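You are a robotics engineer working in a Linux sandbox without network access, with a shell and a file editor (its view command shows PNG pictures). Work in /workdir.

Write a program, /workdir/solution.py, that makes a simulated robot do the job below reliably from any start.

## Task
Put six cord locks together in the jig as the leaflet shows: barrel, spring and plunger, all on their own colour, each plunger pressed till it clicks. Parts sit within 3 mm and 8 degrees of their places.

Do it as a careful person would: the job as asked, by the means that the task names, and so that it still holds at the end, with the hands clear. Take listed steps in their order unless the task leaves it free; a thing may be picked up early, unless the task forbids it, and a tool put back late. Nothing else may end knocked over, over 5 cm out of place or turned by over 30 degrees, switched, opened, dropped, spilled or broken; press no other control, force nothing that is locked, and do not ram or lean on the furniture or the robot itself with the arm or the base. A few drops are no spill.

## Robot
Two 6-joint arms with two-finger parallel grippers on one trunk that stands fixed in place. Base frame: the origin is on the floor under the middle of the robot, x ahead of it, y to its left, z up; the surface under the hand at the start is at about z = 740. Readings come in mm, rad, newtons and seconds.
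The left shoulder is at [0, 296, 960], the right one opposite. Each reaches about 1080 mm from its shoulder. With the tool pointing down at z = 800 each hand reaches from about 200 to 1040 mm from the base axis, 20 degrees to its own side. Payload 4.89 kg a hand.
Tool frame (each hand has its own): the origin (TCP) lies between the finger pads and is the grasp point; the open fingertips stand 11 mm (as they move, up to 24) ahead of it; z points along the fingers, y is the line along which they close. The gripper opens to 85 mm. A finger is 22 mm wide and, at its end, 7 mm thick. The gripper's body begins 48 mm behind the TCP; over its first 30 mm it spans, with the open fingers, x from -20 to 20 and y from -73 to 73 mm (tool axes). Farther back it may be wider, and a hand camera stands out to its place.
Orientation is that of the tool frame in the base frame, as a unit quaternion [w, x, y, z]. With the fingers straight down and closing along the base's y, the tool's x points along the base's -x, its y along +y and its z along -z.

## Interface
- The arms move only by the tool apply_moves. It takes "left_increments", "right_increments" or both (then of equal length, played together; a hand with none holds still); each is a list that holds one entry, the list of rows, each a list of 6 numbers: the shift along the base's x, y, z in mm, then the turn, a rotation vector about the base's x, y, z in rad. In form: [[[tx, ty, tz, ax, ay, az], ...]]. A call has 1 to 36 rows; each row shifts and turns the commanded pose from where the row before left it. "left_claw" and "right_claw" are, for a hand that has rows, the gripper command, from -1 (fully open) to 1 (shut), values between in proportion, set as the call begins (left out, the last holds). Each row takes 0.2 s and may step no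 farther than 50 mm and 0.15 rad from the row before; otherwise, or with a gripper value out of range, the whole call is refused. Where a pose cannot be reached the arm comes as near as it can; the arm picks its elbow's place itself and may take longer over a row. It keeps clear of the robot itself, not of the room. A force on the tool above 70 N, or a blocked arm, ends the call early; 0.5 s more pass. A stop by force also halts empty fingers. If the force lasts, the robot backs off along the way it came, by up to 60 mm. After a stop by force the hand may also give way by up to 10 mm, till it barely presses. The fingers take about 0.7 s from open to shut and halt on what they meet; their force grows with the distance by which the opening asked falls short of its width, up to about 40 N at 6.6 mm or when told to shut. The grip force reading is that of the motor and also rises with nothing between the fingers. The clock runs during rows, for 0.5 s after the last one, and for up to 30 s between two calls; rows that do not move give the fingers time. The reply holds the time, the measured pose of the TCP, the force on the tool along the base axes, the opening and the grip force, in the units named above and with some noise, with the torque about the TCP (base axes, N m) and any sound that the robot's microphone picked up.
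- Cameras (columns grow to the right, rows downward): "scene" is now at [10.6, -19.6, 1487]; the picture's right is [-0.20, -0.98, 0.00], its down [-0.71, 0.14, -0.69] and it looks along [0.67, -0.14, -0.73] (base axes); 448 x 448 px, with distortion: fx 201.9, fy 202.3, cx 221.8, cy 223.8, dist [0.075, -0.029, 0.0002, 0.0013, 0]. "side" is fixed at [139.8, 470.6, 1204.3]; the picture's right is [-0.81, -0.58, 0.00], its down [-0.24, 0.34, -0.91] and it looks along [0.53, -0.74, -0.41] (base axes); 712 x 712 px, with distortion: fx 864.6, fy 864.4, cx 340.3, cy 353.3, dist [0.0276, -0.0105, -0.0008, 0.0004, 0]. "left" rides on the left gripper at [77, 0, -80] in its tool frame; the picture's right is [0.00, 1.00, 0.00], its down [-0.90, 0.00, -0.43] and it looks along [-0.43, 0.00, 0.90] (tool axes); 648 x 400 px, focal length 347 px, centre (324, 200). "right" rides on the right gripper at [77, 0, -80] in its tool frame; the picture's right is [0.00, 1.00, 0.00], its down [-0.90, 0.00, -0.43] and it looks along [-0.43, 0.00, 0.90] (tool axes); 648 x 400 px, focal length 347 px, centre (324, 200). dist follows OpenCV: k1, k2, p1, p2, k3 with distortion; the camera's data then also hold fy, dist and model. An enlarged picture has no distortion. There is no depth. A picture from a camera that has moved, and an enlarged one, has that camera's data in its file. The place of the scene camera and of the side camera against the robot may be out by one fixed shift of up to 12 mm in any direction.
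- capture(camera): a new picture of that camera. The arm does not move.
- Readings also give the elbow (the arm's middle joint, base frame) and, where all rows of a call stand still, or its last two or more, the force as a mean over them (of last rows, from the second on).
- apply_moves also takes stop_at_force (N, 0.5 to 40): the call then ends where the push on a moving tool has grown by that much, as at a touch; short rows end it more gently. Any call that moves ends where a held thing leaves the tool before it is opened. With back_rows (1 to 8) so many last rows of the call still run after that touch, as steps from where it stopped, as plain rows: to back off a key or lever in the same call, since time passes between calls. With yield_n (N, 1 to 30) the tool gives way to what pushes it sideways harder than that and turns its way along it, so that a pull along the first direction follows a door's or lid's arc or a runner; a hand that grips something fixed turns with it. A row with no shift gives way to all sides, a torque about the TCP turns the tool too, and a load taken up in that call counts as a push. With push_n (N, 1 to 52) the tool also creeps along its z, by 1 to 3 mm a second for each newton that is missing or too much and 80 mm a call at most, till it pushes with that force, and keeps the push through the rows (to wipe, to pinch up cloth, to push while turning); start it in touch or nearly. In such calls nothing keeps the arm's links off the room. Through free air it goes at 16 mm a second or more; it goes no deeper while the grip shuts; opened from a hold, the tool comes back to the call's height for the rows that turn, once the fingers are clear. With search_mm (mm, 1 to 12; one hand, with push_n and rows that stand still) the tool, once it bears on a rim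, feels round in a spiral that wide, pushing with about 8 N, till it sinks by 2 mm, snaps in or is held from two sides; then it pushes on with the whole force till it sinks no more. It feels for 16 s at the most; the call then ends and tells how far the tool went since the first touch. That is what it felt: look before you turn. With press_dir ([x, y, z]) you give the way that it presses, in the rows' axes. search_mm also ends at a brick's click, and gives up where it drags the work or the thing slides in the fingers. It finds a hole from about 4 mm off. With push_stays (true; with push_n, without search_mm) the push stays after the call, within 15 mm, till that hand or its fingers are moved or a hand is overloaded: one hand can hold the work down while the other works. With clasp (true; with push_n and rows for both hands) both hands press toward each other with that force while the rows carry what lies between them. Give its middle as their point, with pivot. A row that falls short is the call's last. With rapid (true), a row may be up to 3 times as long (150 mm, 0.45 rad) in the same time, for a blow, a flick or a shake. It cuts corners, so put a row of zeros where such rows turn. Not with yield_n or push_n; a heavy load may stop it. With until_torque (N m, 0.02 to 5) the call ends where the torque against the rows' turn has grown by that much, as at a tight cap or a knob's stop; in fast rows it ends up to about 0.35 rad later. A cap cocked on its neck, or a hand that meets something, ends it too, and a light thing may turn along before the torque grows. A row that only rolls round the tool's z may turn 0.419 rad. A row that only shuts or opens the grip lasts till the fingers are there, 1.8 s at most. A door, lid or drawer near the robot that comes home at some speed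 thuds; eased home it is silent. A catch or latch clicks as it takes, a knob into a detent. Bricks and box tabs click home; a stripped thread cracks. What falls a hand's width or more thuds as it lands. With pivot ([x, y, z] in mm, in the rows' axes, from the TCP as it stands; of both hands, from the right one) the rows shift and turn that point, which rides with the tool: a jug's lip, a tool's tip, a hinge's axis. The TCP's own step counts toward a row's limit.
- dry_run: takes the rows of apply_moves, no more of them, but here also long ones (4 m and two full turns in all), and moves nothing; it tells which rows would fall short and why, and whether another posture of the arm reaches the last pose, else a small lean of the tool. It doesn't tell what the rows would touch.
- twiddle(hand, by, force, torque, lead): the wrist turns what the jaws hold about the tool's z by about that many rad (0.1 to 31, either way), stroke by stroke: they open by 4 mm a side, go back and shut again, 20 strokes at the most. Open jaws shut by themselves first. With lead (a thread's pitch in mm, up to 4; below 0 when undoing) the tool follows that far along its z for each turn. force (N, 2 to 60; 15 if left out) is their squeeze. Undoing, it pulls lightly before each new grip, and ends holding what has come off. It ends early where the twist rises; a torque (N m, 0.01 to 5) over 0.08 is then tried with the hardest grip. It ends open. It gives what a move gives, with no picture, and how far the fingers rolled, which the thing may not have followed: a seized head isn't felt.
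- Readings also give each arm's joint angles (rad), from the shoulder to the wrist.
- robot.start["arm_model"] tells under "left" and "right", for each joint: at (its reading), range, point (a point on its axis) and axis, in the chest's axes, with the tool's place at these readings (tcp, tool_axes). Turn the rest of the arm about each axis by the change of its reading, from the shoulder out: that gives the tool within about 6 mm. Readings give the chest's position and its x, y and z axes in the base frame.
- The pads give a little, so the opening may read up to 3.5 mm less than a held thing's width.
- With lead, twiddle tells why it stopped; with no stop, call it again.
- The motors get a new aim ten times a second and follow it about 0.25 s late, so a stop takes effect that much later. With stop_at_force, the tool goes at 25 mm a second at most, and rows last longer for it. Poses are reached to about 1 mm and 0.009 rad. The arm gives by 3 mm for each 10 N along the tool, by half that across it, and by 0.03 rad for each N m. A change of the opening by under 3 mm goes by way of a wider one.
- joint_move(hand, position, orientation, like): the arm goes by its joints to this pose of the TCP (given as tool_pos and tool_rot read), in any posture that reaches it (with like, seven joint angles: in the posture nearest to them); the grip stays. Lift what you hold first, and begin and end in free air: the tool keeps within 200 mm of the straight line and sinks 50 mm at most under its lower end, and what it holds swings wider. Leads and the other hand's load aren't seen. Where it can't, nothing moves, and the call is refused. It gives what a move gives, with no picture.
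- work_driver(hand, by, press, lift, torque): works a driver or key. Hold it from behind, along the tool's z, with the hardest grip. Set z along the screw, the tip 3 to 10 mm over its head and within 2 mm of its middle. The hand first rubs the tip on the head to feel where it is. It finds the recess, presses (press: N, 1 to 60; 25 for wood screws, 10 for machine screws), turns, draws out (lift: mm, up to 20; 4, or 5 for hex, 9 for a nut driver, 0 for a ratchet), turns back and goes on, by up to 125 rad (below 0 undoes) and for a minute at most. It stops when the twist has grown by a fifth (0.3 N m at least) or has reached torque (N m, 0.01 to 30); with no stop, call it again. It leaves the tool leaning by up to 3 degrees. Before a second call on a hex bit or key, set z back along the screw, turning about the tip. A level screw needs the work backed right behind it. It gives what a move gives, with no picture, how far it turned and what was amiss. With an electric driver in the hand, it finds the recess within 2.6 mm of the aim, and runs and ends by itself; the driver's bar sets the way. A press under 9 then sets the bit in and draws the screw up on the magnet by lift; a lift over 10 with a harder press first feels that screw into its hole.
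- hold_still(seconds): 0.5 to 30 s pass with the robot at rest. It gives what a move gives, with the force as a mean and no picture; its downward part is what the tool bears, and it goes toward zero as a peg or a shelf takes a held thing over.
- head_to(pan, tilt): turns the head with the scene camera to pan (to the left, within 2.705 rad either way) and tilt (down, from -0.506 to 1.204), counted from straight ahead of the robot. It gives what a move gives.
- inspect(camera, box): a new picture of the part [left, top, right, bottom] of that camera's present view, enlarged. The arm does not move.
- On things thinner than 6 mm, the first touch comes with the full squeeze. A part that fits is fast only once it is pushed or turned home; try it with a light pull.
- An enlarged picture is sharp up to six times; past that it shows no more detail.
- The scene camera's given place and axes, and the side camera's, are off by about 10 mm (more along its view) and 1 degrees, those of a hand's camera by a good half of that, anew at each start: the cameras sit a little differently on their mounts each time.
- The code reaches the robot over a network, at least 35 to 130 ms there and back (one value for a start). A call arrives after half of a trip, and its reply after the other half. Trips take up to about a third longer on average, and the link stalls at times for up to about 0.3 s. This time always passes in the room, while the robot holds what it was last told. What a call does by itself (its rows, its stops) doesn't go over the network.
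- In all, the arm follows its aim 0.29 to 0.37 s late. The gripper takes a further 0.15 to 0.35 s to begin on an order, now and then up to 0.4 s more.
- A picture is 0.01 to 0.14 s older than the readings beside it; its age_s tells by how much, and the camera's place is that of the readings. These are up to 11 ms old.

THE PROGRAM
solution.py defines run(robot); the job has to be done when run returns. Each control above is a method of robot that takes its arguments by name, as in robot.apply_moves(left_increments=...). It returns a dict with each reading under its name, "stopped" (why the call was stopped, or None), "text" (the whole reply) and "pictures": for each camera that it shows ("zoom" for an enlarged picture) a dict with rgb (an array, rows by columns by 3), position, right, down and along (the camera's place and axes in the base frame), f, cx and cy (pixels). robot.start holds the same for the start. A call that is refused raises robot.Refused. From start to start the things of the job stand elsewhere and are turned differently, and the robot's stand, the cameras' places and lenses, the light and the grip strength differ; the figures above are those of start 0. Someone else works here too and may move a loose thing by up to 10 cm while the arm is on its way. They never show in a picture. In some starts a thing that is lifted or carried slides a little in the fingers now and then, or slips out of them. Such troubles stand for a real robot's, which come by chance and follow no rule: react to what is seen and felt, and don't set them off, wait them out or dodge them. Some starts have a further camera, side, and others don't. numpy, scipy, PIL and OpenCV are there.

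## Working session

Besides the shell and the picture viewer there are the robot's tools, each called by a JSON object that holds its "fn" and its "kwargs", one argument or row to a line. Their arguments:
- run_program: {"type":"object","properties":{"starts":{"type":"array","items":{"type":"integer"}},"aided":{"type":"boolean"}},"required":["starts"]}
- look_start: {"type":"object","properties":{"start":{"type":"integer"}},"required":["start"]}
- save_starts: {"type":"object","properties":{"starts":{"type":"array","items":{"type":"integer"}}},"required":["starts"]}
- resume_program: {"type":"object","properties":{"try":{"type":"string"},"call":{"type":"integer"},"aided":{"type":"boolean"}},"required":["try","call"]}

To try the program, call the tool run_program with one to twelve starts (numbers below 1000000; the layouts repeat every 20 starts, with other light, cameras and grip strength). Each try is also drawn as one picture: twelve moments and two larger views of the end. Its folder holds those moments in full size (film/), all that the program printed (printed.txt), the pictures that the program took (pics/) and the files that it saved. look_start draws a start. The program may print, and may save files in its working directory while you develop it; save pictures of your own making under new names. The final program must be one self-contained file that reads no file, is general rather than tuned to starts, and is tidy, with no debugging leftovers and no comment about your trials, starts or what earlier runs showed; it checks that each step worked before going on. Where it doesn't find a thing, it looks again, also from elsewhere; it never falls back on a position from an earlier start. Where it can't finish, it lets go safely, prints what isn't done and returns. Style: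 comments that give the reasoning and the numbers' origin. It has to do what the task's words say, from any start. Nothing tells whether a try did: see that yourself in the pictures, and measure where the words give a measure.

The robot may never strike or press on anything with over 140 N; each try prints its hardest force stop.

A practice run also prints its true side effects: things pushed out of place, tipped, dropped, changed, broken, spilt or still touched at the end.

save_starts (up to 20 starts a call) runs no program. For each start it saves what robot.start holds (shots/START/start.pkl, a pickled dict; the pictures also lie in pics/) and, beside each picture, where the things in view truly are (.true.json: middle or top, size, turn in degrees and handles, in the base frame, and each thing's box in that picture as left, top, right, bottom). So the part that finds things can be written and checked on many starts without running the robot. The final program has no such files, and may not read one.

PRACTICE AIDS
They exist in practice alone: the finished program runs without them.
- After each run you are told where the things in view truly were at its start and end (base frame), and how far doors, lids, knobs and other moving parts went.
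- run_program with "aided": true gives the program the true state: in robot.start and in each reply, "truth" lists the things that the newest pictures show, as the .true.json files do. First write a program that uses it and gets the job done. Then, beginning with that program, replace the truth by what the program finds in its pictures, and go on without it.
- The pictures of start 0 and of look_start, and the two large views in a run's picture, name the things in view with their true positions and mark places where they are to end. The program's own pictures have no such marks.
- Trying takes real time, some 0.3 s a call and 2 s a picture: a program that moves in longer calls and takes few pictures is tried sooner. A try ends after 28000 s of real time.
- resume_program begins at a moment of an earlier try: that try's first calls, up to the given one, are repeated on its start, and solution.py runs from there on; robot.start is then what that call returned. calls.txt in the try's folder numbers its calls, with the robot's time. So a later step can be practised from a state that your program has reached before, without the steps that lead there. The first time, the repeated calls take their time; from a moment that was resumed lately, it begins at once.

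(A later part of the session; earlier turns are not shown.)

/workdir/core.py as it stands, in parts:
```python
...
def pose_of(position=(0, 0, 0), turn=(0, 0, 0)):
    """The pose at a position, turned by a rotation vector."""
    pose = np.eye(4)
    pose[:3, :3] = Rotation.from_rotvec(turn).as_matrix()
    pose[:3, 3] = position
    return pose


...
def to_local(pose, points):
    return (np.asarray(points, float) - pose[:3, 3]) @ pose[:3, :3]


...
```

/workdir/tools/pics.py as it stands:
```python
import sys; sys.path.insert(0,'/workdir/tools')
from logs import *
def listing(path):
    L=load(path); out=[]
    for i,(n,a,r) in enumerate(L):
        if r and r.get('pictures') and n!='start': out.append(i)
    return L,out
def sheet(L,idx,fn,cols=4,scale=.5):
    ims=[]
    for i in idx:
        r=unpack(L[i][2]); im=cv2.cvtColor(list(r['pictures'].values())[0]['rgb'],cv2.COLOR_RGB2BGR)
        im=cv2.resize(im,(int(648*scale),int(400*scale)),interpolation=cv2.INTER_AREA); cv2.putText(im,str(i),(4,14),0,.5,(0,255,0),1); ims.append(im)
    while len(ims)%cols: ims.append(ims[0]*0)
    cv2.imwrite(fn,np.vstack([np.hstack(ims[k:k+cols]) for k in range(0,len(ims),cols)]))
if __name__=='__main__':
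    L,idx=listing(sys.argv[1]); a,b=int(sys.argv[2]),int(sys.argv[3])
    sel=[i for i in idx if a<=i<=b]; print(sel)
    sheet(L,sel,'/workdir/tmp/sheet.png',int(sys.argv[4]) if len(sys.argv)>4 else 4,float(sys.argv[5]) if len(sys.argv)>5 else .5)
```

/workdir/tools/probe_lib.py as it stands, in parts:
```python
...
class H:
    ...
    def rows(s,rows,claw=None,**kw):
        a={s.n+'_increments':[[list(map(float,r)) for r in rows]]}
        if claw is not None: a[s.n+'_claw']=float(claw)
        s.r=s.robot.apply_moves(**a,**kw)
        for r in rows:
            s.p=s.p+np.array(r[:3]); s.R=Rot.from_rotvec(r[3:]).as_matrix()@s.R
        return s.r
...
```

{"fn": "run_program", "kwargs": {
  "starts": [1,2,3,4,6,13],
  "aided": true
}}

```text
start 1: the program ran to its end; ended at 796 s after 508 calls; force stops 0; side effects: none; picture: runs/012_start1/film.png
truly, at the start (base frame, mm): lock barrel middle [887.0, 68.0, 758.0], turned 105.0 degrees; barrel spring middle [706.0, -124.0, 750.0], turned 96.0 degrees; lock barrel middle [566.0, -116.0, 758.0], turned 157.0 degrees; barrel spring middle [847.0, -185.0, 750.0], turned 177.0 degrees; lock barrel middle [555.0, -59.0, 758.0], turned 101.0 degrees; barrel spring middle [818.0, -336.0, 750.0], turned -107.0 degrees; lock barrel middle [653.0, -123.0, 758.0], turned 120.0 degrees; barrel spring middle [528.0, -314.0, 750.0], turned 109.0 degrees; lock barrel middle [756.0, -27.0, 762.0], turned 128.0 degrees; barrel spring middle [842.0, 31.0, 750.0], turned -40.0 degrees; lock barrel middle [680.0, -242.0, 758.0], turned -136.0 degrees; barrel spring middle [842.0, -291.0, 750.0], turned 93.0 degrees; oval plunger middle [818.0, -230.0, 754.0], turned -30.0 degrees; oval plunger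 middle [519.0, -395.0, 754.0], turned -26.0 degrees; oval plunger middle [573.0, -333.0, 754.0], turned 78.0 degrees; oval plunger middle [624.0, -328.0, 754.0], turned 96.0 degrees
truly, at the end (base frame, mm): lock barrel middle [771.0, -178.0, 764.0], turned 90.0 degrees; barrel spring middle [770.0, -281.0, 758.0], turned 92.0 degrees; lock barrel middle [771.0, -230.0, 764.0], turned 91.0 degrees; barrel spring middle [720.0, -282.0, 758.0], turned 127.0 degrees; lock barrel middle [771.0, -282.0, 764.0], turned 90.0 degrees; barrel spring middle [771.0, -229.0, 758.0], turned -107.0 degrees; lock barrel middle [719.0, -178.0, 764.0], turned 90.0 degrees; barrel spring middle [720.0, -178.0, 758.0], turned 122.0 degrees; lock barrel middle [719.0, -230.0, 764.0], turned 90.0 degrees; barrel spring middle [771.0, -177.0, 758.0], turned -41.0 degrees; lock barrel middle [719.0, -282.0, 764.0], turned -90.0 degrees; barrel spring middle [719.0, -230.0, 758.0], turned 76.0 degrees; oval plunger middle [719.0, -178.0, 783.0], turned -90.0 degrees; oval plunger middle [771.0, -230.0, 783.0], turned -89.0 degrees; oval plunger middle [719.0, -282.0, 783.0], turned 90.0 degrees; oval plunger middle [771.0, -178.0, 783.0], turned 91.0 degrees
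el spring [ 818.3 -335.6  750.1] lean [-0.  0.] hold [ 0.   0.  26.2] 9.4 23.4 seen [ 0.2 -0.5  0. ] 0.86
  in hand low 9.5 [-0.3 -0.3 -0.1] -1.25 0.6
  in hand high 9.5 [ 2.1 -0.2  1.3] 1.44 0.13
  fit True [-0.4 -0.4 -0.3] [ 0.   0.1 -0.5] 9.5 
pick steel spring [ 528.5 -313.9  749.8] lean [-0.  -0.1] hold [ 0.   0.  26.2] 9.4 23.4 seen [-0.1 -0.3  0. ] 0.99
  in hand low 9.6 [ 0.5 -0.1 -0.1] 2.62 0.7
  in hand high 9.6 [ 0.4 -0.   0.1] 1.32 0.63
  fit True [-0.1 -0.2 -0.7] [-0.3  0.1  0.2] 9.6 
pick steel spring [842.2  31.  749.9] lean [ 0. -0.] hold [ 0.   0.  26.2] 9.4 23.4 seen [ 0.2 -0.5  0. ] 0.97
  in hand low 9.2 [-0.  -0.3 -0.1] 0.42 0.67
  in hand high 9.2 [ 1.  -0.1 -0.5] 7.89 0.47
  fit True [0.2 0.3 0.1] [-0.2  0.1 -0.5] 9.2 
pick black plunger [ 573.4 -332.9  753.7] lean [-0.1 -0.1] hold [ 0.   0.  29.2] 17 31 seen [ 0.1 -0.1 -0. ] 0.62
  in hand low 16.6 [-0.2 -0.5  0.4] 3.18 0.75
  in hand high 16.6 [-1.9 -0.1  1.2] -6.06 0.33
  fit True [ 0.1  0.3 -0.9] [-1.9 -0.9  6.4] 16.6 snap
  check [ 0.9  2.6 -5.3] 0.52
pick black plunger [ 547.5 -459.   753.6] lean [-0.1 -0.1] hold [ 0.   0.  29.2] 17 31 seen [-0.1 -0.2 -0. ] 0.74
  in hand low 16.8 [ 1.8 -0.2 -2.1] 1.02 0.76
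  in hand high 16.8 [-0.7  0.3  0.2] -4.8 0.43
  fit True [-0.4 -0.1 -0.9] [ 0.5 -1.3  4.4] 16.8 snap
  check [ 0.1  3.7 -6.9] 0.68
pick blue plunger [ 662.  -345.5  753.9] lean [ 0.  -0.3] hold [-1.5  0.  29.2] 17 24 seen [ 0.3 -0.1 -0. ] 0.89
  in hand low 16.9 [-0.8 -0.   1. ] -0.77 0.94
  in hand high 16.9 [-0.8 -0.   1.3] -0.15 0.4
  fit True [ 0.5 -0.4 -0.3] [-1.4 -0.3  6. ] 16.9 snap
  check [ 0.2 -3.1  3.9] 0.53
pick blue plunger [ 519.2 -395.3  754. ] lean [0. 0.] hold [ 0.   0.  29.2] 17 31 seen [ 0.2  0.1 -0. ] 0.76
  in hand low 16.8 [-0.5 -0.   1.1] 0.02 0.8
  in hand high 16.8 [-1.   0.2  1.2] -4.17 0.27
  fit True [-0.2  0.7 -0.4] [-0.6 -0.1  4.3] 16.8 snap
  check [-0.3 -2.8  4.1] 0.54
pick red plunger [ 818.  -229.3  753.8] lean [-0.  -0.1] hold [ 1.5 -0.  29.2] 17 31 seen [-0.1 -0.3  0. ] 1.0
  in hand low 16.9 [ 0.3 -0.4  0.3] -0.49 0.92
  in hand high 16.9 [-0.9 -0.1  1.5] -3.93 0.93
  fit True [ 0.1  0.4 -0.4] [-3.4 -0.9  4.7] 16.9 snap
  check [ 0.5  0.9 -1.8] 0.64
pick red plunger [ 623.9 -327.8  754.2] lean [-0. -0.] hold [ 0.   0.  29.2] 17 31 seen [ 0.3 -0.4 -0. ] 1.0
  in hand low 16.8 [ 1.4  0.  -1.8] -1.88 0.96
  in hand high 16.8 [-1.3  0.   1.7] -3.71 0.9
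  fit True [ 0.7  0.2 -0.1] [-0.5 -0.3  4.3] 16.8 snap
  check [ 0.2  2.  -2.9] 0.67
DONE

start 2: the program ran to its end; ended at 1012 s after 610 calls; force stops 0; side effects: none; picture: runs/012_start2/film.png
truly, at the start (base frame, mm): lock barrel middle [799.0, -39.0, 758.0], turned -105.0 degrees; barrel spring middle [754.0, -339.0, 750.0], turned 45.0 degrees; lock barrel middle [492.0, -92.0, 758.0], turned 168.0 degrees; barrel spring middle [787.0, -127.0, 750.0], turned -40.0 degrees; lock barrel middle [573.0, -108.0, 758.0], turned 177.0 degrees; barrel spring middle [471.0, -190.0, 750.0], turned -100.0 degrees; lock barrel middle [834.0, 82.0, 758.0], turned 70.0 degrees; barrel spring middle [495.0, -395.0, 750.0], turned 115.0 degrees; lock barrel middle [780.0, 69.0, 758.0], turned 31.0 degrees; barrel spring middle [577.0, -324.0, 750.0], turned -27.0 degrees; lock barrel middle [723.0, -11.0, 762.0], turned 156.0 degrees; barrel spring middle [616.0, -138.0, 750.0], turned 133.0 degrees; oval plunger middle [804.0, -223.0, 754.0], turned -165.0 degrees; oval plunger middle [699.0, -340.0, 754.0], turned 93.0 degrees; oval plunger middle [642.0, -334.0, 754.0], turned 170.0 degrees; oval plunger middle [499.0, -334.0, 754.0], turned -43.0 degrees
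truly, at the end (base frame, mm): lock barrel middle [669.0, -178.0, 764.0], turned -90.0 degrees; barrel spring middle [722.0, -282.0, 758.0], turned 43.0 degrees; lock barrel middle [669.0, -230.0, 764.0], turned 90.0 degrees; barrel spring middle [670.0, -230.0, 758.0], turned -61.0 degrees; lock barrel middle [669.0, -282.0, 764.0], turned 89.0 degrees; barrel spring middle [669.0, -178.0, 758.0], turned -84.0 degrees; lock barrel middle [721.0, -178.0, 764.0], turned 89.0 degrees; barrel spring middle [721.0, -178.0, 758.0], turned 120.0 degrees; lock barrel middle [721.0, -230.0, 764.0], turned 90.0 degrees; barrel spring middle [721.0, -230.0, 758.0], turned 0.0 degrees; lock barrel middle [721.0, -282.0, 764.0], turned 90.0 degrees; barrel spring middle [669.0, -282.0, 758.0], turned 119.0 degrees; oval plunger middle [669.0, -178.0, 783.0], turned -91.0 degrees; oval plunger middle [669.0, -230.0, 783.0], turned 89.0 degrees; oval plunger middle [669.0, -283.0, 784.0], turned 90.0 degrees; oval plunger middle [721.0, -178.0, 783.0], turned -91.0 degrees
.4 
pick steel spring [ 577.4 -324.1  750.2] lean [-0. -0.] hold [ 1.1  1.1 26.2] 9.4 23.4 seen [ 0.1 -0.3  0. ] 1.0
  in hand low 9.5 [-0.3  0.  -0.2] 0.4 0.63
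  in hand high 9.5 [-0.8  0.2 -0.1] -2.45 0.5
  fit True [-0.3 -0.4  0.1] [ 0.3 -0.4  0.2] 9.5 
pick steel spring [ 470.7 -189.5  750.7] lean [-0. -0.] hold [ 0.   0.  26.2] 9.4 23.4 seen [-0.1 -0.3  0. ] 1.0
  in hand low 9.7 [-0.1 -0.2 -0.1] -0.24 0.67
  in hand high 9.7 [-0.1  0.4  0. ] 0.68 0.33
  fit True [-0.2 -0.3  0.3] [ 1.   0.3 -0.5] 9.7 
pick steel spring [ 494.6 -394.7  750.9] lean [0.  0.1] hold [ 0.   0.  26.2] 9.4 23.4 seen [-0.  -0.2 -0. ] 0.92
  in hand low 9.5 [ 0.4  0.2 -0.2] 3.74 0.67
  in hand high 9.5 [ 1.4  0.5 -0.7] 9.14 0.67
  fit True [ 0.1 -0.4  0.4] [-0.4  0.4 -1.1] 9.4 
pick black plunger [ 641.6 -333.7  754.1] lean [-0.2 -0.1] hold [ 0.   0.  29.2] 17 31 seen [ 0.3  0.2 -0. ] 0.79
  in hand low 16.7 [-0.9 -0.1  1. ] 1.49 0.78
  in hand high 16.7 [-2.1  0.1  1.9] -6.05 0.8
  fit True [ 0.4 -0.6 -0.3] [ 0.4 -0.3  4.5] 16.7 
  check [ 0.4 -1.  -1. ] 0.6
pick black plunger [ 813.2 -303.8  753.4] lean [-0.1 -0.1] hold [ 0.   0.  29.2] 17 31 seen [ 0.1 -0.2 -0. ] 0.81
  in hand low 16.8 [ 0.  -0.  -0.6] -0.27 0.85
  in hand high 16.8 [-2.  -0.   1.3] -5.76 0.8
  fit True [ 0.7 -0.6 -0.6] [0.1 1.  3.9] 16.8 
  check [ 0.8 -0.7 -1. ] 0.57
pick blue plunger [ 698.8 -340.2  754.6] lean [-0.1  0.2] hold [ 0.   0.  29.2] 17 31 seen [-0.3 -0.1 -0. ] 0.95
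  in hand low 16.7 [-0.3 -0.   1.3] -0.72 0.98
  in hand high 16.7 [-0.1  0.1  0.8] -1.42 0.33
  fit True [ 0.1  0.3 -0.1] [ 0.2 -2.2  5.1] 16.7 snap
  check [0.1 2.9 3.3] 0.54
pick blue plunger [ 542.7 -329.7  754.2] lean [-0.1  0.1] hold [ 0.   0.  29.2] 17 31 seen [ 0.1 -0.2 -0. ] 0.97
  in hand low 16.8 [-0.4 -0.2  0.6] -0.45 0.94
  in hand high 16.8 [-0.8 -0.4  1.7] 0.07 0.43
  fit True [ 0.8  0.3 -1.1] [-1.4 -1.6  4. ] 16.8 snap
  check [0.3 3.3 4. ] 0.54
pick red plunger [ 804.2 -223.2  754.3] lean [-0.  0.] hold [ 0.   0.  29.2] 17 31 seen [-0.2  0.2 -0. ] 1.0
  in hand low 16.6 [-0.   0.1  0.2] -1.34 1.0
  in hand high 16.6 [-1.7  0.1  1.9] -3.47 0.9
  fit True [ 0.4 -0.2 -0.6] [-1.9 -0.9  6.9] 16.6 snap
  check [ 0.4  1.7 -2.9] 0.69
pick red plunger [ 499.  -334.2  754.6] lean [-0.  0.] hold [ 0.   0.  29.2] 17 31 seen [-0.  -0.3 -0. ] 0.99
  in hand low 16.9 [-0.2  0.2  0.2] -0.66 1.0
  in hand high 16.9 [-1.4  0.1  1.7] -2.73 0.94
  fit True [ 0.5 -0.2 -0.6] [-1.  -0.2  3.8] 16.9 snap
  check [ 0.4  1.  -2.1] 0.65
DONE

start 3: the program ran to its end; ended at 1108 s after 657 calls; force stops 0; side effects: none; picture: runs/012_start3/film.png
truly, at the start (base frame, mm): lock barrel middle [667.0, 161.0, 758.0], turned -127.0 degrees; barrel spring middle [417.0, -409.0, 750.0], turned 69.0 degrees; lock barrel middle [464.0, 3.0, 758.0], turned -110.0 degrees; barrel spring middle [608.0, -94.0, 750.0], turned -51.0 degrees; lock barrel middle [445.0, -45.0, 758.0], turned -91.0 degrees; barrel spring middle [755.0, -412.0, 750.0], turned 1.0 degrees; lock barrel middle [599.0, 35.0, 762.0], turned -38.0 degrees; barrel spring middle [783.0, -23.0, 750.0], turned 169.0 degrees; lock barrel middle [766.0, -81.0, 758.0], turned 74.0 degrees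; barrel spring middle [566.0, -283.0, 750.0], turned -78.0 degrees; lock barrel middle [423.0, -121.0, 758.0], turned -33.0 degrees; barrel spring middle [425.0, -328.0, 750.0], turned 49.0 degrees; oval plunger middle [741.0, -292.0, 754.0], turned 158.0 degrees; oval plunger middle [497.0, -527.0, 754.0], turned 177.0 degrees; oval plunger middle [419.0, -452.0, 754.0], turned -125.0 degrees; oval plunger middle [583.0, -247.0, 754.0], turned 65.0 degrees
truly, at the end (base frame, mm): lock barrel middle [671.0, -128.0, 764.0], turned -90.0 degrees; barrel spring middle [671.0, -128.0, 758.0], turned 59.0 degrees; lock barrel middle [671.0, -180.0, 764.0], turned -90.0 degrees; barrel spring middle [620.0, -231.0, 758.0], turned -35.0 degrees; lock barrel middle [671.0, -232.0, 764.0], turned -91.0 degrees; barrel spring middle [620.0, -129.0, 758.0], turned 0.0 degrees; lock barrel middle [619.0, -128.0, 764.0], turned -90.0 degrees; barrel spring middle [619.0, -180.0, 758.0], turned -172.0 degrees; lock barrel middle [619.0, -180.0, 764.0], turned 90.0 degrees; barrel spring middle [671.0, -232.0, 758.0], turned -90.0 degrees; lock barrel middle [619.0, -232.0, 764.0], turned -89.0 degrees; barrel spring middle [671.0, -181.0, 758.0], turned 76.0 degrees; oval plunger middle [671.0, -128.0, 783.0], turned 90.0 degrees; oval plunger middle [671.0, -180.0, 783.0], turned -90.0 degrees; oval plunger middle [672.0, -232.0, 784.0], turned -91.0 degrees; oval plunger middle [619.0, -128.0, 783.0], turned 89.0 degrees
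1 snap
  check [-0.1  1.8 -1.8] 0.32
pick red plunger [ 583.1 -247.1  753.9] lean [-0.1 -0.1] hold [-1.5  0.  30.7] 17 31 seen [-0.1 -0.2 -0. ] 0.94
  in hand low 16.8 [ 0.  -0.1 -0.3] -1.46 0.94
  in hand high 16.8 [-1.6 -0.1  1.4] -3.35 0.94
  fit True [-0.2  0.2 -0.6] [-1.  -0.8  8.1] 16.8 snap
  check [ 0.2 -0.1 -0.5] 0.62
pick red plunger [ 741.5 -292.3  753.7] lean [ 0.  -0.1] hold [ 0.   0.  29.2] 17 31 seen [ 0.1  0.1 -0. ] 0.98
  in hand low 16.5 [-0.  -0.  -0.3] -1.1 0.92
  in hand high 16.5 [-1.4 -0.   1.1] -3.93 1.0
  fit True [-0.6  0.2 -0.9] [-1.4 -1.   8.7] 16.5 snap
  check [-0.3  0.6 -0.8] 0.62
pick blue plunger [ 468.3 -431.   753.9] lean [-14.1  -4.9] hold [-6.3  0.  28.4] 17 31 seen [-0.   0.2 -0. ] 0.83
  in hand low 16.7 [-2.6  0.2  3.4] 3.15 0.81
  in hand high 16.7 [-2.5  0.3  3.2] 2.47 0.93
  set down [ 1.  -0.3  0.1] [-0.2 -0.2  0.7]
examine [ 746.  -180.6  753.9] blue plunger [ 746.2 -181.2  753.6] 0.21 119.29 0.95
pick blue plunger [ 746.2 -181.2  753.6] lean [ 0.1 -0.2] hold [ 0.   0.  29.2] 17 31 seen [-0.2  0.1 -0. ] 0.85
  in hand low 16.8 [-1.   0.   0.8] -0.05 0.98
  in hand high 16.8 [-0.1 -0.2 -0.2] -2.18 0.47
  fit True [-1.  -0.3 -0.7] [2.  0.3 9.1] 16.8 snap
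  check [-0.4 -2.6  3.2] 0.51
pick black plunger [ 419.  -452.   753.6] lean [-12.   9.] hold [ 6.3  0.  28.4] 17 31 seen [-0.1 -0.  -0. ] 0.78
  in hand low 16.6 [-1.3 -0.4  1.8] 4.21 0.61
  in hand high 16.6 [-1.3  0.   1.2] 0.32 0.9
  set down [-0.2  0.6 -0.2] [-0.2 -0.2 -0.3]
examine [ 744.8 -179.6  753.6] black plunger [ 745.2 -179.6  752.9] 0.06 61.22 0.82
pick black plunger [ 745.2 -179.6  752.9] lean [-0. -0.] hold [ 0.   0.  29.2] 17 31 seen [-0.3  0.2 -0. ] 0.72
  in hand low 16.9 [ 1.2 -0.3 -2. ] -0.57 0.82
  in hand high 16.9 [-1.4 -0.1  0.2] -3.01 0.27
  fit True [ 0.7  0.5 -0.5] [-0.7  0.   2.6] 16.9 
  check [ 0.9  1.3 -1.8] 0.61
pick blue plunger [ 496.8 -527.3  753.9] lean [-25.    2.1] hold [ 0.  10.1 26.7] 25 39 seen [ 0.   0.4 -0. ] 1.0
  in hand low 24.6 [-3.1  0.1  3.7] 1.16 0.81
  in hand high 24.6 [-3.3  0.   4. ] 1.39 0.81
  set down [-0.1  1.1  0.2] [ 0.7 -0.4  0.1]
examine [ 745.1 -179.3  754. ] blue plunger [ 745.4 -179.7  753.4] 0.1 2.73 0.97
pick blue plunger [ 745.4 -179.7  753.4] lean [ 0.1 -0.1] hold [ 0.   0.  29.2] 17 31 seen [ 0.4  0.3 -0. ] 0.94
  in hand low 17.0 [-0.1 -0.   0.2] -1.09 0.98
  in hand high 17.0 [-0.4  0.   0.7] -1.33 0.27
  fit True [-0.2  0.3 -1. ] [-1.1 -0.7  6.5] 17.0 snap
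  check [ 0.1 -2.4  2.8] 0.52
DONE

start 4: the program ran to its end; ended at 921 s after 555 calls; force stops 0; side effects: none; picture: runs/012_start4/film.png
truly, at the start (base frame, mm): lock barrel middle [488.0, 163.0, 758.0], turned -56.0 degrees; barrel spring middle [757.0, -171.0, 750.0], turned -102.0 degrees; lock barrel middle [475.0, 16.0, 758.0], turned -112.0 degrees; barrel spring middle [673.0, -95.0, 750.0], turned -163.0 degrees; lock barrel middle [466.0, -61.0, 758.0], turned 9.0 degrees; barrel spring middle [770.0, -390.0, 750.0], turned -37.0 degrees; lock barrel middle [624.0, 163.0, 758.0], turned 111.0 degrees; barrel spring middle [545.0, -280.0, 750.0], turned -39.0 degrees; lock barrel middle [416.0, -88.0, 758.0], turned -90.0 degrees; barrel spring middle [687.0, -284.0, 750.0], turned 124.0 degrees; lock barrel middle [780.0, -217.0, 758.0], turned -178.0 degrees; barrel spring middle [464.0, -360.0, 750.0], turned 135.0 degrees; oval plunger middle [427.0, -349.0, 754.0], turned 142.0 degrees; oval plunger middle [731.0, -269.0, 754.0], turned 48.0 degrees; oval plunger middle [532.0, -383.0, 758.0], turned -101.0 degrees; oval plunger middle [426.0, -244.0, 754.0], turned 103.0 degrees
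truly, at the end (base frame, mm): lock barrel middle [671.0, -128.0, 764.0], turned -90.0 degrees; barrel spring middle [619.0, -180.0, 758.0], turned -122.0 degrees; lock barrel middle [671.0, -180.0, 764.0], turned -90.0 degrees; barrel spring middle [619.0, -232.0, 758.0], turned -169.0 degrees; lock barrel middle [671.0, -232.0, 764.0], turned 90.0 degrees; barrel spring middle [619.0, -128.0, 758.0], turned -38.0 degrees; lock barrel middle [619.0, -128.0, 764.0], turned 90.0 degrees; barrel spring middle [672.0, -180.0, 758.0], turned -37.0 degrees; lock barrel middle [619.0, -180.0, 764.0], turned -90.0 degrees; barrel spring middle [671.0, -232.0, 758.0], turned 117.0 degrees; lock barrel middle [619.0, -232.0, 764.0], turned -90.0 degrees; barrel spring middle [671.0, -127.0, 758.0], turned 129.0 degrees; oval plunger middle [671.0, -128.0, 783.0], turned 91.0 degrees; oval plunger middle [619.0, -180.0, 783.0], turned 89.0 degrees; oval plunger middle [619.0, -232.0, 783.0], turned -91.0 degrees; oval plunger middle [619.0, -128.0, 783.0], turned 90.0 degrees
en [ 0.3 -0.2 -0. ] 0.89
  in hand low 9.2 [-0.3 -0.3  0.8] 0.16 0.73
  in hand high 9.2 [ 0.6 -0.1 -1.3] 9.6 0.47
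  fit True [ 0.2  0.1 -0.3] [ 0.6 -1.1 -0.4] 9.2 
pick steel spring [ 463.6 -360.   749.6] lean [ 0. -0.] hold [ 0.   0.  26.2] 9.4 23.4 seen [ 0.  0. -0.] 0.94
  in hand low 9.4 [ 1.   0.3 -1. ] 1.2 0.57
  in hand high 9.4 [ 0.1  0.  -0. ] -0.35 0.2
  fit True [ 0.1 -0.3 -0.5] [-0.6 -0.1 -0.8] 9.4 
pick black plunger [ 532.  -382.9  757.6] lean [-0.1 -0. ] hold [ 0.   0.  29.2] 17 31 seen [-0.1 -1.  -0. ] 0.65
  in hand low 16.7 [ 0.9  0.1 -1.7] 4.42 0.77
  in hand high 16.7 [-1.5 -0.2  0.4] -4.79 0.53
  fit True [ 0.6 -0.  -1. ] [-3.7 -3.   7.7] 16.7 snap
  check [ 0.   3.1 -6.4] 0.72
pick blue plunger [ 731.2 -269.3  753.7] lean [ 0.1 -0. ] hold [ 0.   0.  29.2] 17 31 seen [ 0. -0. -0.] 0.9
  in hand low 16.8 [-0.   0.1  0.3] -1.45 0.91
  in hand high 16.8 [-0.2 -0.1  0.1] -3.32 0.47
  fit True [ 0.3  0.3 -1. ] [-1.9  0.6  5.4] 16.8 snap
  check [ 0.7 -1.4  1.1] 0.49
pick blue plunger [ 779.7 -354.9  753.9] lean [ 0.1 -0. ] hold [ 0.   0.  29.2] 17 31 seen [-0.1  0.2 -0. ] 0.94
  in hand low 16.6 [-0.   0.2  0.8] -1.0 0.95
  in hand high 16.6 [0.2 0.1 0.4] -1.21 0.63
  fit True [ 0.3 -0.4 -0.5] [-2.1 -0.4  5.6] 16.6 snap
  check [ 0.8 -1.7  1.9] 0.51
pick red plunger [ 426.5 -243.8  753.9] lean [ 0.1 -0.1] hold [ 0.   0.  29.2] 17 31 seen [-0.1 -0.2 -0. ] 1.0
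  in hand low 16.7 [-0.2  0.4  0.2] -0.15 0.98
  in hand high 16.7 [-0.8  0.4  1. ] -1.05 0.9
  fit True [ 1.1 -0.  -0.9] [-1.7 -1.9  5.3] 16.7 snap
  check [-0.3  2.5 -4.7] 0.78
pick red plunger [ 426.8 -349.   753.8] lean [ 0.1 -0.1] hold [ 0.   0.  29.2] 17 31 seen [ 0.3  0.1 -0. ] 1.0
  in hand low 16.7 [ 0.7 -0.3 -0.7] -2.15 0.95
  in hand high 16.7 [-1.4  0.1  1.6] -3.98 0.87
  fit True [ 0.3  0.2 -0.8] [-1.7 -1.6  6.3] 16.7 snap
  check [-0.1  2.5 -4.7] 0.75
pick black plunger [ 595.1 -441.3  757.2] lean [-13.4   6.9] hold [ 6.3  0.  28.4] 17 31 seen [-0.2  0.5 -0. ] 0.79
  in hand low 16.8 [-1.7  0.1  2.7] 3.41 0.68
  in hand high 16.8 [-2.4  0.3  3.4] 2.51 0.84
  set down [ 1.5 -0.5 -1. ] [0.1 0.3 1.3]
examine [ 746.6 -110.6  753. ] black plunger [ 747.1 -110.8  753. ] 0.1 62.5 0.82
pick black plunger [ 747.1 -110.8  753. ] lean [-0.1  0. ] hold [ 0.   0.  29.2] 17 31 seen [-0.4  0.2 -0. ] 0.77
  in hand low 16.8 [ 1.5 -0.7 -1.9] -0.86 0.88
  in hand high 16.8 [-1.2  0.1  0.9] -4.22 0.43
  fit True [-0.   0.8 -1.2] [-1.7 -1.   4.3] 16.8 snap
  check [-0.1  2.9 -5.4] 0.66
DONE

start 6: the program ran to its end; ended at 974 s after 577 calls; force stops 0; side effects: none; picture: runs/012_start6/film.png
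truly, at the start (base frame, mm): lock barrel middle [847.0, 16.0, 758.0], turned 22.0 degrees; barrel spring middle [872.0, -290.0, 750.0], turned 112.0 degrees; lock barrel middle [661.0, -166.0, 758.0], turned 57.0 degrees; barrel spring middle [527.0, -231.0, 750.0], turned 114.0 degrees; lock barrel middle [676.0, -107.0, 762.0], turned 150.0 degrees; barrel spring middle [841.0, -192.0, 750.0], turned -152.0 degrees; lock barrel middle [608.0, 72.0, 758.0], turned 167.0 degrees; barrel spring middle [706.0, -384.0, 750.0], turned 38.0 degrees; lock barrel middle [677.0, -319.0, 758.0], turned -10.0 degrees; barrel spring middle [827.0, -360.0, 750.0], turned 177.0 degrees; lock barrel middle [823.0, 66.0, 758.0], turned -10.0 degrees; barrel spring middle [592.0, -411.0, 750.0], turned 49.0 degrees; oval plunger middle [802.0, -453.0, 758.0], turned -149.0 degrees; oval plunger middle [576.0, -518.0, 754.0], turned 105.0 degrees; oval plunger middle [727.0, -518.0, 758.0], turned -154.0 degrees; oval plunger middle [865.0, -549.0, 754.0], turned 140.0 degrees
truly, at the end (base frame, mm): lock barrel middle [719.0, -228.0, 764.0], turned 89.0 degrees; barrel spring middle [719.0, -279.0, 758.0], turned 121.0 degrees; lock barrel middle [771.0, -280.0, 764.0], turned 90.0 degrees; barrel spring middle [771.0, -228.0, 758.0], turned 120.0 degrees; lock barrel middle [719.0, -332.0, 764.0], turned 91.0 degrees; barrel spring middle [771.0, -280.0, 758.0], turned -169.0 degrees; lock barrel middle [771.0, -228.0, 764.0], turned 90.0 degrees; barrel spring middle [719.0, -332.0, 758.0], turned 43.0 degrees; lock barrel middle [719.0, -280.0, 764.0], turned -90.0 degrees; barrel spring middle [772.0, -332.0, 758.0], turned 167.0 degrees; lock barrel middle [771.0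, -332.0, 764.0], turned -89.0 degrees; barrel spring middle [720.0, -228.0, 758.0], turned 31.0 degrees; oval plunger middle [719.0, -228.0, 783.0], turned -91.0 degrees; oval plunger middle [719.0, -280.0, 783.0], turned 89.0 degrees; oval plunger middle [719.0, -332.0, 783.0], turned -90.0 degrees; oval plunger middle [771.0, -228.0, 783.0], turned 90.0 degrees
1  7. ] 16.8 snap
  check [ 0.4  1.9 -4. ] 0.55
pick blue plunger [ 575.9 -518.5  754.6] lean [0.1 0. ] hold [ 0.   0.  29.2] 17 31 seen [-0. -0. -0.] 0.81
  in hand low 17.0 [-1.1 -0.   1. ] 0.1 0.92
  in hand high 17.0 [-1.2 -0.2  0.9] -3.81 0.37
  fit True [ 0.1 -0.1 -0.3] [-3.8 -0.4  6.2] 17.0 snap
  check [ 0.3 -2.7  3.9] 0.54
pick red plunger [ 802.3 -453.   758.2] lean [ 0. -0.] hold [ 0.   0.  29.2] 17 31 seen [ 0.2 -0.3 -0. ] 0.99
  in hand low 16.7 [ 0.5 -0.1 -0.3] -2.13 0.96
  in hand high 16.7 [-1.  -0.1  1.3] -3.42 0.9
  fit True [-0.4 -0.7 -0.6] [0.1 0.6 4.6] 16.7 snap
  check [ 0.2  1.  -2.4] 0.69
pick black plunger [ 675.4 -542.9  757.9] lean [-14.9   1.8] hold [ 6.3  0.  28.4] 17 31 seen [-0.1  0.4 -0. ] 0.73
  in hand low 17.1 [-2.2 -0.3  3.7] 7.4 0.69
  in hand high 17.1 [-3.5 -0.   4.7] 4.65 0.82
  set down [-0.6 -0.8 -0.4] [-0.2  0.3  0.8]
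examine [ 874.2 -391.1  753.9] black plunger [ 874.6 -392.1  753.6] 0.03 89.83 0.9
pick black plunger [ 874.6 -392.1  753.6] lean [-0. -0.] hold [ 0.   0.  29.2] 17 31 seen [-0.1  0.4 -0. ] 0.72
  in hand low 17.0 [ 1.7 -0.4 -2.4] 1.14 0.82
  in hand high 17.0 [-1.8 -0.2  2. ] -1.65 0.4
  fit True [ 0.3 -0.  -1.2] [-3.3  0.7  7.4] 17.0 snap
  check [ 0.6  1.3 -3.2] 0.57
pick red plunger [ 865.4 -548.9  753.7] lean [ -9.5 -11.6] hold [-6.3  0.  28.4] 17 31 seen [-0.3  0.2 -0. ] 0.97
  in hand low 17.0 [ 0.2  0.3 -0.8] 0.64 0.93
  in hand high 17.0 [-1.6  0.4  1.7] 1.98 0.93
  set down [-0.1  0.5 -0.7] [-0.1 -0.5  0. ]
examine [ 874.8 -389.5  753.6] red plunger [ 875.3 -390.2  754.3] 0.07 149.6 1.0
pick red plunger [ 875.3 -390.2  754.3] lean [-0.   0.1] hold [ 0.   0.  29.2] 17 31 seen [-0.4  0.2 -0. ] 1.0
  in hand low 16.8 [-0.1 -0.  -0.1] -1.53 0.98
  in hand high 16.8 [-1.4 -0.1  0.7] -4.01 0.4
  fit True [ 0.4  0.1 -0.4] [-1.   0.9  6.8] 16.8 snap
  check [-0.4  1.9  2.2] 0.58
pick blue plunger [ 638.4 -622.1  754.7] lean [-24.1   7. ] hold [ 0.  10.1 26.7] 25 39 seen [ 0.5  0.5 -0. ] 0.98
  in hand low 24.8 [-0.7  0.1  1.1] 0.38 0.94
  in hand high 24.8 [-0.6  0.2  1. ] -1.0 0.97
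  set down [-1.  -0.2  0.6] [0.4 0.1 0.2]
examine [ 873.8 -390.4  754.9] blue plunger [ 873.9 -391.6  754.8] 0.12 179.19 0.92
pick blue plunger [ 873.9 -391.6  754.8] lean [ 0.  -0.1] hold [ 0.   0.  29.2] 17 31 seen [-0.1  0.1 -0. ] 0.9
  in hand low 16.7 [-0.8  0.3  1.1] -0.84 0.96
  in hand high 16.7 [-0.8 -0.   0.7] -2.58 0.37
  fit True [-0.6  0.2 -0.4] [ 0.1 -0.6  7.2] 16.7 snap
  check [-0.3  2.1  3.4] 0.54
DONE

start 13: the program ran to its end; ended at 894 s after 553 calls; force stops 0; side effects: none; picture: runs/012_start13/film.png
truly, at the start (base frame, mm): lock barrel middle [518.0, 133.0, 758.0], turned 111.0 degrees; barrel spring middle [474.0, 118.0, 750.0], turned -180.0 degrees; lock barrel middle [806.0, -203.0, 758.0], turned 77.0 degrees; barrel spring middle [611.0, -71.0, 750.0], turned 4.0 degrees; lock barrel middle [503.0, 61.0, 758.0], turned -150.0 degrees; barrel spring middle [496.0, -228.0, 750.0], turned 99.0 degrees; lock barrel middle [473.0, 9.0, 758.0], turned 14.0 degrees; barrel spring middle [783.0, -157.0, 750.0], turned 110.0 degrees; lock barrel middle [737.0, -70.0, 758.0], turned -60.0 degrees; barrel spring middle [485.0, -207.0, 745.0], turned 156.0 degrees; lock barrel middle [808.0, -34.0, 758.0], turned 71.0 degrees; barrel spring middle [582.0, -259.0, 750.0], turned 16.0 degrees; oval plunger middle [546.0, -315.0, 754.0], turned -31.0 degrees; oval plunger middle [698.0, -484.0, 758.0], turned 2.0 degrees; oval plunger middle [753.0, -472.0, 758.0], turned 148.0 degrees; oval plunger middle [774.0, -308.0, 754.0], turned -163.0 degrees
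truly, at the end (base frame, mm): lock barrel middle [721.0, -128.0, 764.0], turned 90.0 degrees; barrel spring middle [669.0, -128.0, 758.0], turned 166.0 degrees; lock barrel middle [669.0, -180.0, 764.0], turned 89.0 degrees; barrel spring middle [721.0, -232.0, 758.0], turned 28.0 degrees; lock barrel middle [721.0, -232.0, 764.0], turned -92.0 degrees; barrel spring middle [722.0, -180.0, 758.0], turned 103.0 degrees; lock barrel middle [669.0, -128.0, 764.0], turned 90.0 degrees; barrel spring middle [669.0, -232.0, 758.0], turned 144.0 degrees; lock barrel middle [721.0, -180.0, 764.0], turned -89.0 degrees; barrel spring middle [485.0, -207.0, 745.0], turned 156.0 degrees; lock barrel middle [669.0, -232.0, 764.0], turned 90.0 degrees; barrel spring middle [670.0, -180.0, 758.0], turned 6.0 degrees; oval plunger middle [546.0, -315.0, 754.0], turned -31.0 degrees; oval plunger middle [698.0, -484.0, 758.0], turned 2.0 degrees; oval plunger middle [753.0, -472.0, 758.0], turned 148.0 degrees; oval plunger middle [774.0, -308.0, 754.0], turned -163.0 degrees
0.6] lean [ 0. -0.] hold [ 0.   0.  26.2] 9.4 23.4 seen [ 0.  -0.6  0. ] 0.9
  in hand low 9.6 [-0.3  0.3 -0.2] 0.45 0.67
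  in hand high 9.6 [-0.  0.  0.] 0.0 0.0
  fit True [-0.2 -0.1  0.3] [ 0.3  0.7 -0.6] 9.6 
pick steel spring [ 582.3 -259.3  750.3] lean [ 0. -0.] hold [ 0.   0.  26.2] 9.4 23.4 seen [-0.3 -0.6  0. ] 0.97
  in hand low 9.8 [-0.3  0.3 -0.2] -0.48 0.7
  in hand high 9.8 [2.3 0.2 1.3] 1.93 0.1
  fit True [ 0.  -0.3 -0.7] [ 0.3 -0.9  0. ] 9.8 
pick steel spring [ 496.  -228.1  750.8] lean [ 0.  -0.1] hold [ 0.   0.  26.2] 9.4 23.4 seen [ 0.3  0.  -0. ] 0.92
  in hand low 9.5 [ 0.4  0.6 -1.1] 7.8 0.4
  in hand high 9.5 [-2.   0.  -1.6] 1.18 0.07
  fit True [ 0.4 -0.  -0.4] [0.4 0.3 0. ] 9.5 
pick steel spring [473.5 118.2 750.7] lean [-0.  0.] hold [ 0.   0.  26.2] 9.4 23.4 seen [ 0.2  0.1 -0. ] 0.96
  in hand low 8.9 [ 0.4  0.3 -0.1] 3.02 0.67
  in hand high 8.9 [-0.1  0.2  0.1] -0.5 0.43
  fit True [-0.3 -0.5  0.1] [ 0.2 -0.2 -0.6] 8.9 
MISSED no spring can be fetched
examine [538.6 243.8 752.2] red plunger [535.7 243.  764.8] 0.07 19.13 0.41
examine [748.5 318.  752.2] black plunger [756.3 331.  755.7] 79.61 176.53 0.33
examine [748.7 210.  752.2] black plunger [751.1 214.9 750.8] 179.9 157.29 0.18
examine [724.6 276.  752.2] black plunger [727.9 287.2 740.9] 80.51 -96.61 0.38
examine [ 483.1 -210.2  752.2] steel spring [ 485.5 -207.5  744.7] 91.26 155.28 0.56
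stock [0, 0, 0, 0]
MISSED no spring can be fetched
examine [538.6 243.8 752.2] red plunger [535.7 243.3 765. ] 0.08 19.16 0.4
examine [748.5 318.  752.2] black plunger [756.3 330.8 755.5] 79.94 176.29 0.33
examine [748.7 210.  752.2] black plunger [755.5 214.2 742.2] 51.08 87.97 0.2
examine [724.6 276.  752.2] black plunger [728.1 287.  740.9] 79.52 -95.84 0.38
stock [0, 0, 0, 0]
MISSED no spring can be fetched
examine [538.6 243.8 752.2] red plunger [536.1 242.4 764.5] 179.95 120.57 0.39
examine [748.5 318.  752.2] black plunger [756.4 331.  755.5] 79.91 176.62 0.32
examine [748.7 210.  752.2] black plunger [743.2 214.1 754.9] 91.64 4.92 0.22
examine [722.6 276.  752.2] black plunger [728.1 287.  740.6] 79.97 -96.17 0.38
stock [0, 0, 0, 0]
MISSED no spring can be fetched
examine [538.6 243.8 752.2] red plunger [536.  243.2 764.7] 0.07 20.98 0.39
examine [748.5 318.  752.2] black plunger [756.3 331.  755.3] 80.16 176.94 0.3
examine [748.7 210.  752.2] black plunger [755.6 214.3 741.9] 49.82 87.62 0.19
stock [0, 0, 0, 0]
MISSED no spring can be fetched
STUCK no spring can be fetched
```

```bash
cd /workdir; for s in 1 2 3 4 6 13; do echo == $s; grep -n -E "^jig|MISSED|stock" runs/012_start$s/printed.txt | head -8 | cut -c1-140; grep -n "fit" runs/012_start$s/printed.txt | awk '{$1=$1};1' | cut -c1-90 | paste - - ; done
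```

```text
== 1
1:jig [ 745.  -230.   739.8] 0.01 [  0.5   1.7 -10.4] [ 0.   0.5 -0.3]
24:stock [0, 0, 0, 0]
28: fit True [-0.3 -0.5 -0.5] [-0.1 -1. 2.5] 19.9	33: fit True [-0.4 0.5 -0.1] [ 0.8 -1.2 5.8] 19.9
38: fit False [ 0.3 -0.5 0.9] [ 0.5 -1.1 0.5] 19.8	43: fit False [0.1 0. 0.3] [-0.1 0.6 1.9] 19.6
48: fit True [ 0.3 -0.1 0.3] [-1.5 0.3 6. ] 20.0	58: fit True [-0.4 0.4 0.1] [-1.1 -1.9 4.7] 20.1
63: fit True [ 0.2 0.2 -0.1] [ 0.8 -0.1 -0.2] 9.7	67: fit True [-0.2 -0.2 -0.4] [-0.7 -0.4 0.5] 9.8
71: fit True [0.4 0.4 0.6] [ 0.8 -0.2 -0.3] 9.8	75: fit True [-0.4 -0.4 -0.3] [ 0. 0.1 -0.5] 9.5
79: fit True [-0.1 -0.2 -0.7] [-0.3 0.1 0.2] 9.6	83: fit True [0.2 0.3 0.1] [-0.2 0.1 -0.5] 9.2
87: fit True [ 0.1 0.3 -0.9] [-1.9 -0.9 6.4] 16.6 snap	92: fit True [-0.4 -0.1 -0.9] [ 0.5 -1.3 4.4] 16.8 snap
97: fit True [ 0.5 -0.4 -0.3] [-1.4 -0.3 6. ] 16.9 snap	102: fit True [-0.2 0.7 -0.4] [-0.6 -0.1 4.3] 16.8 snap
107: fit True [ 0.1 0.4 -0.4] [-3.4 -0.9 4.7] 16.9 snap	112: fit True [ 0.7 0.2 -0.1] [-0.5 -0.3 4.3] 16.8 snap
== 2
1:jig [ 694.9 -230.1  740.5] 0.04 [1.5 5.1 2.1] [-0.3  0.3 -0.3]
22:stock [0, 0, 0, 0]
44:MISSED the red barrel is not in the fingers 0.0
48:stock [0, 0, 0, 0]
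26: fit False [ 0.5 -0.7 -0.2] [-0.4 -0.1 0.3] 20.1	31: fit True [ 0.3 -0.1 0. ] [0.4 0. 6.2] 20.0
36: fit False [-0.2 0. 0.4] [ 0.3 -0.8 0.2] 20.3	41: fit False [ 0.5 -0.2 0.5] [ 0.1 -0.1 -0.5] 20.0
57: fit True [ 0.8 -0.3 0. ] [-2.5 0.7 6.2] 20.1	67: fit True [ 0.2 0.2 -0. ] [-2. -0.9 4.7] 19.9
72: fit True [-0.1 -0. -0.8] [-0.3 -0.1 0.4] 9.6	76: fit True [-0.4 0. 0.2] [0.3 0.3 0.1] 10.0
80: fit True [ 0.3 -0.3 -0.6] [0.5 0.4 0.1] 9.4	84: fit True [-0.3 -0.4 0.1] [ 0.3 -0.4 0.2] 9.5
88: fit True [-0.2 -0.3 0.3] [ 1. 0.3 -0.5] 9.7	92: fit True [ 0.1 -0.4 0.4] [-0.4 0.4 -1.1] 9.4
96: fit True [ 0.4 -0.6 -0.3] [ 0.4 -0.3 4.5] 16.7	101: fit True [ 0.7 -0.6 -0.6] [0.1 1. 3.9] 16.8
106: fit True [ 0.1 0.3 -0.1] [ 0.2 -2.2 5.1] 16.7 snap	111: fit True [ 0.8 0.3 -1.1] [-1.4 -1.6 4. ] 16.8 snap
116: fit True [ 0.4 -0.2 -0.6] [-1.9 -0.9 6.9] 16.6 snap	121: fit True [ 0.5 -0.2 -0.6] [-1. -0.2 3.8] 16.9 snap
== 3
1:jig [ 645.  -180.2  739.8] -0.09 [-2.2 -4.5 -5.4] [-0.2  0.3  0.3]
26:stock [0, 0, 0, 0]
82:MISSED no spring can be fetched
87:stock [0, 0, 0, 0]
30: fit True [-0.2 0.2 -3.1] [-0.3 0.4 0.5] 20.1	35: fit False [ 0.6 -0.3 7. ] [-1.5 0. 1.4] 20.0
40: fit False [ 0.2 -0.1 0.2] [ 0.3 -0.2 0. ] 20.2	45: fit False [0.6 0.2 0.5] [-0.1 0.1 0.9] 20.2
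50: fit True [-0.4 0.2 -0.1] [ 0.8 -2.3 4.4] 20.0	55: fit False [ 0.1 0.1 -0. ] [-0.2 0.2 1.6] 20.2
60: fit True [-0.2 0.2 -0.5] [-0.1 0.8 -0.6] 9.6	64: fit True [-0.4 -0.2 -0.4] [-0.5 -0.7 0.4] 9.7
68: fit True [-0.2 -0.4 -0. ] [-0.2 0.3 -0.1] 9.5	72: fit True [ 0.2 -0.2 0.5] [-0.1 0.2 -0.3] 9.8
81: fit True [ 0.2 0.2 -0. ] [0.1 0. 0.2] 9.5	91: fit False [ 0.4 0.3 -0.5] [-0.2 -0.1 -0.3] 9.4
95: fit True [ 0.3 0.7 -1.3] [-1.9 -1.4 5.1] 17.1 snap	100: fit True [-0.2 0.2 -0.6] [-1. -0.8 8.1] 16.8 snap
105: fit True [-0.6 0.2 -0.9] [-1.4 -1. 8.7] 16.5 snap	115: fit True [-1. -0.3 -0.7] [2. 0.3 9.1] 16.8 snap
125: fit True [ 0.7 0.5 -0.5] [-0.7 0. 2.6] 16.9	135: fit True [-0.2 0.3 -1. ] [-1.1 -0.7 6.5] 17.0 snap
== 4
1:jig [ 645.  -180.1  740. ] -0.04 [-12.5   2.4  -1.1] [-0.   0.2 -0.2]
22:stock [0, 0, 0, 0]
29:MISSED the black barrel is not in the fingers 0.0
35:stock [0, 0, 0, 0]
26: fit False [-0.1 -0.5 -1.1] [0.5 0.9 0.4] 20.2	39: fit True [ 0.3 0.5 -0.5] [-2.2 -0.4 6.4] 20.1
44: fit True [-0.7 0.3 -0.1] [0.4 0.4 6.1] 19.8	49: fit False [ 0.3 -0.2 0. ] [-3.2 -0.5 1.1] 20.0
54: fit True [ 0.3 0.2 -0.5] [-1.8 -0.3 7.3] 19.9	59: fit True [-0.4 -0.4 -0.1] [-1. 2.6 6.8] 19.9
64: fit True [-0.2 -0.4 -0.5] [-0.5 0.4 0. ] 9.4	68: fit True [-0.2 0. -0.3] [-0.4 -0.5 -0.2] 9.5
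72: fit True [-0.2 -0.4 -0.1] [-0.6 -0.6 0.9] 9.7	76: fit True [0. 0.2 0.1] [ 0.5 0. -0.4] 9.1
80: fit True [ 0.2 0.1 -0.3] [ 0.6 -1.1 -0.4] 9.2	84: fit True [ 0.1 -0.3 -0.5] [-0.6 -0.1 -0.8] 9.4
88: fit True [ 0.6 -0. -1. ] [-3.7 -3. 7.7] 16.7 snap	93: fit True [ 0.3 0.3 -1. ] [-1.9 0.6 5.4] 16.8 snap
98: fit True [ 0.3 -0.4 -0.5] [-2.1 -0.4 5.6] 16.6 snap	103: fit True [ 1.1 -0. -0.9] [-1.7 -1.9 5.3] 16.7 snap
108: fit True [ 0.3 0.2 -0.8] [-1.7 -1.6 6.3] 16.7 snap	118: fit True [-0. 0.8 -1.2] [-1.7 -1. 4.3] 16.8 snap
== 6
1:jig [ 745.  -279.9  740.3] -0.12 [0.2 3.5 6. ] [ 0.6 -0.4  0.8]
24:stock [0, 0, 0, 0]
28: fit True [ 0.2 -0.2 0.2] [-0.8 0.9 6.3] 19.9	33: fit False [-0. -0.1 1.1] [-0.3 -0.2 -0.3] 20.0
38: fit True [0.2 0.9 0.1] [-1.8 -1.4 5.9] 20.2	43: fit False [ 0.3 -0.1 0.7] [0.4 0.1 1. ] 20.2
48: fit True [-0.4 -0.3 0.1] [ 0.8 -1.1 5.3] 19.9	58: fit True [-0.2 -0.1 0.1] [-1.2 -0.5 3.6] 20.4
63: fit True [ 0.2 0.2 -0.5] [-0.1 0.9 0.2] 9.3	67: fit True [-0. -0.1 -0.2] [0.1 0.4 0.1] 9.6
71: fit True [ 0.1 -0. -0.4] [-0.1 -0.2 -0.6] 9.1	75: fit True [-0.4 0.4 0.6] [-0.2 0. 0.8] 9.8
79: fit True [-0.8 -0.3 -0.1] [ 0.7 0.2 -0.2] 9.7	83: fit True [-0.2 0. 0.1] [-0.2 -0.1 0.7] 9.2
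87: fit True [ 0.2 0.2 -1. ] [-1.3 -1.1 7. ] 16.8 snap	92: fit True [ 0.1 -0.1 -0.3] [-3.8 -0.4 6.2] 17.0 snap
97: fit True [-0.4 -0.7 -0.6] [0.1 0.6 4.6] 16.7 snap	107: fit True [ 0.3 -0. -1.2] [-3.3 0.7 7.4] 17.0 snap
117: fit True [ 0.4 0.1 -0.4] [-1. 0.9 6.8] 16.8 snap	127: fit True [-0.6 0.2 -0.4] [ 0.1 -0.6 7.2] 16.7 snap
== 13
1:jig [ 695.1 -180.   740.2] 0.06 [0.3 5.  2.6] [-0.5 -0.5 -0.2]
31:stock [0, 0, 0, 0]
82:MISSED no spring can be fetched
88:stock [0, 0, 0, 0]
89:MISSED no spring can be fetched
94:stock [0, 0, 0, 0]
95:MISSED no spring can be fetched
100:stock [0, 0, 0, 0]
35: fit False [ 0.2 -0.9 7.5] [-0.2 -0.4 0.6] 20.1	40: fit False [-0. -0.4 -0.7] [ 0.2 -0.3 0.4] 19.9
45: fit False [0.2 0.1 0.7] [ 0.4 -0.2 -0.1] 20.2	50: fit False [ 0.1 -0.2 0.5] [ 0.7 -0.2 0.9] 19.8
55: fit False [ 0.3 -0. 0.6] [0.2 0.3 0.3] 20.0	60: fit False [-0.1 -0.3 0.4] [-0.7 -0.2 0.5] 19.8
65: fit True [ 0.2 -0.2 0.2] [ 0.2 -0.2 0.9] 9.6	69: fit True [-0.2 -0.1 0.3] [ 0.3 0.7 -0.6] 9.6
73: fit True [ 0. -0.3 -0.7] [ 0.3 -0.9 0. ] 9.8	77: fit True [ 0.4 -0. -0.4] [0.4 0.3 0. ] 9.5
81: fit True [-0.3 -0.5 0.1] [ 0.2 -0.2 -0.6] 8.9	
```

```bash
cd /workdir; cat > tmp/inh.py <<'E'
import sys; sys.path.insert(0,'/workdir/tools')
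from pics import *
# in-hand picture pairs with truth of the held part relative to the tool
for path in sys.argv[1:]:
    L,idx=listing(path); tool=None; rows=[]; last=None
    for i,(n,a,r) in enumerate(L):
        if not r: continue
        if 'right_tool_pos' in r: last=r
        if r.get('pictures') and n=='inspect' and 5<last['right_width']<26 and last['right_grasp_force']>10:
            w,x,y,z=last['right_tool_rot']; T=core.pose_of(last['right_tool_pos'],core.Rotation.from_quat([x,y,z,w]).as_rotvec())
            c=[(np.linalg.norm(core.to_local(T,t['centre'])-(0,0,28)),t) for t in r['truth'] if t['name'] in('lock barrel','barrel spring','oval plunger')]
            d,t=min(c,key=lambda e:e[0]) if c else (99,None)
            rows.append((i,t['name'][-6:] if d<15 else '-',core.to_local(T,t['centre']) if d<15 else np.zeros(3),t.get('tilt') if d<15 else 0))
    print(path)
    for a,b in zip(rows[::2],rows[1::2]):
        if a[1]=='-' or b[1]=='-' : print('  ',a[0],a[1],b[1],'unseen'); continue
        if np.abs(a[2]-b[2]).max()>1.6 or (b[3] or 0)>2: print('  ',a[0],b[0],a[1],a[2].round(1),(b[2]-a[2]).round(1),a[3],b[3])
E
python3 tmp/inh.py runs/011_start0 runs/012_start* | grep -v unseen
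```

```text
runs/011_start0
runs/012_start1
runs/012_start13
runs/012_start2
runs/012_start3
   155 158 barrel [ 0.1 -0.7 27.6] [-0.   0.4 -3.1] 1 1
runs/012_start4
runs/012_start6
```

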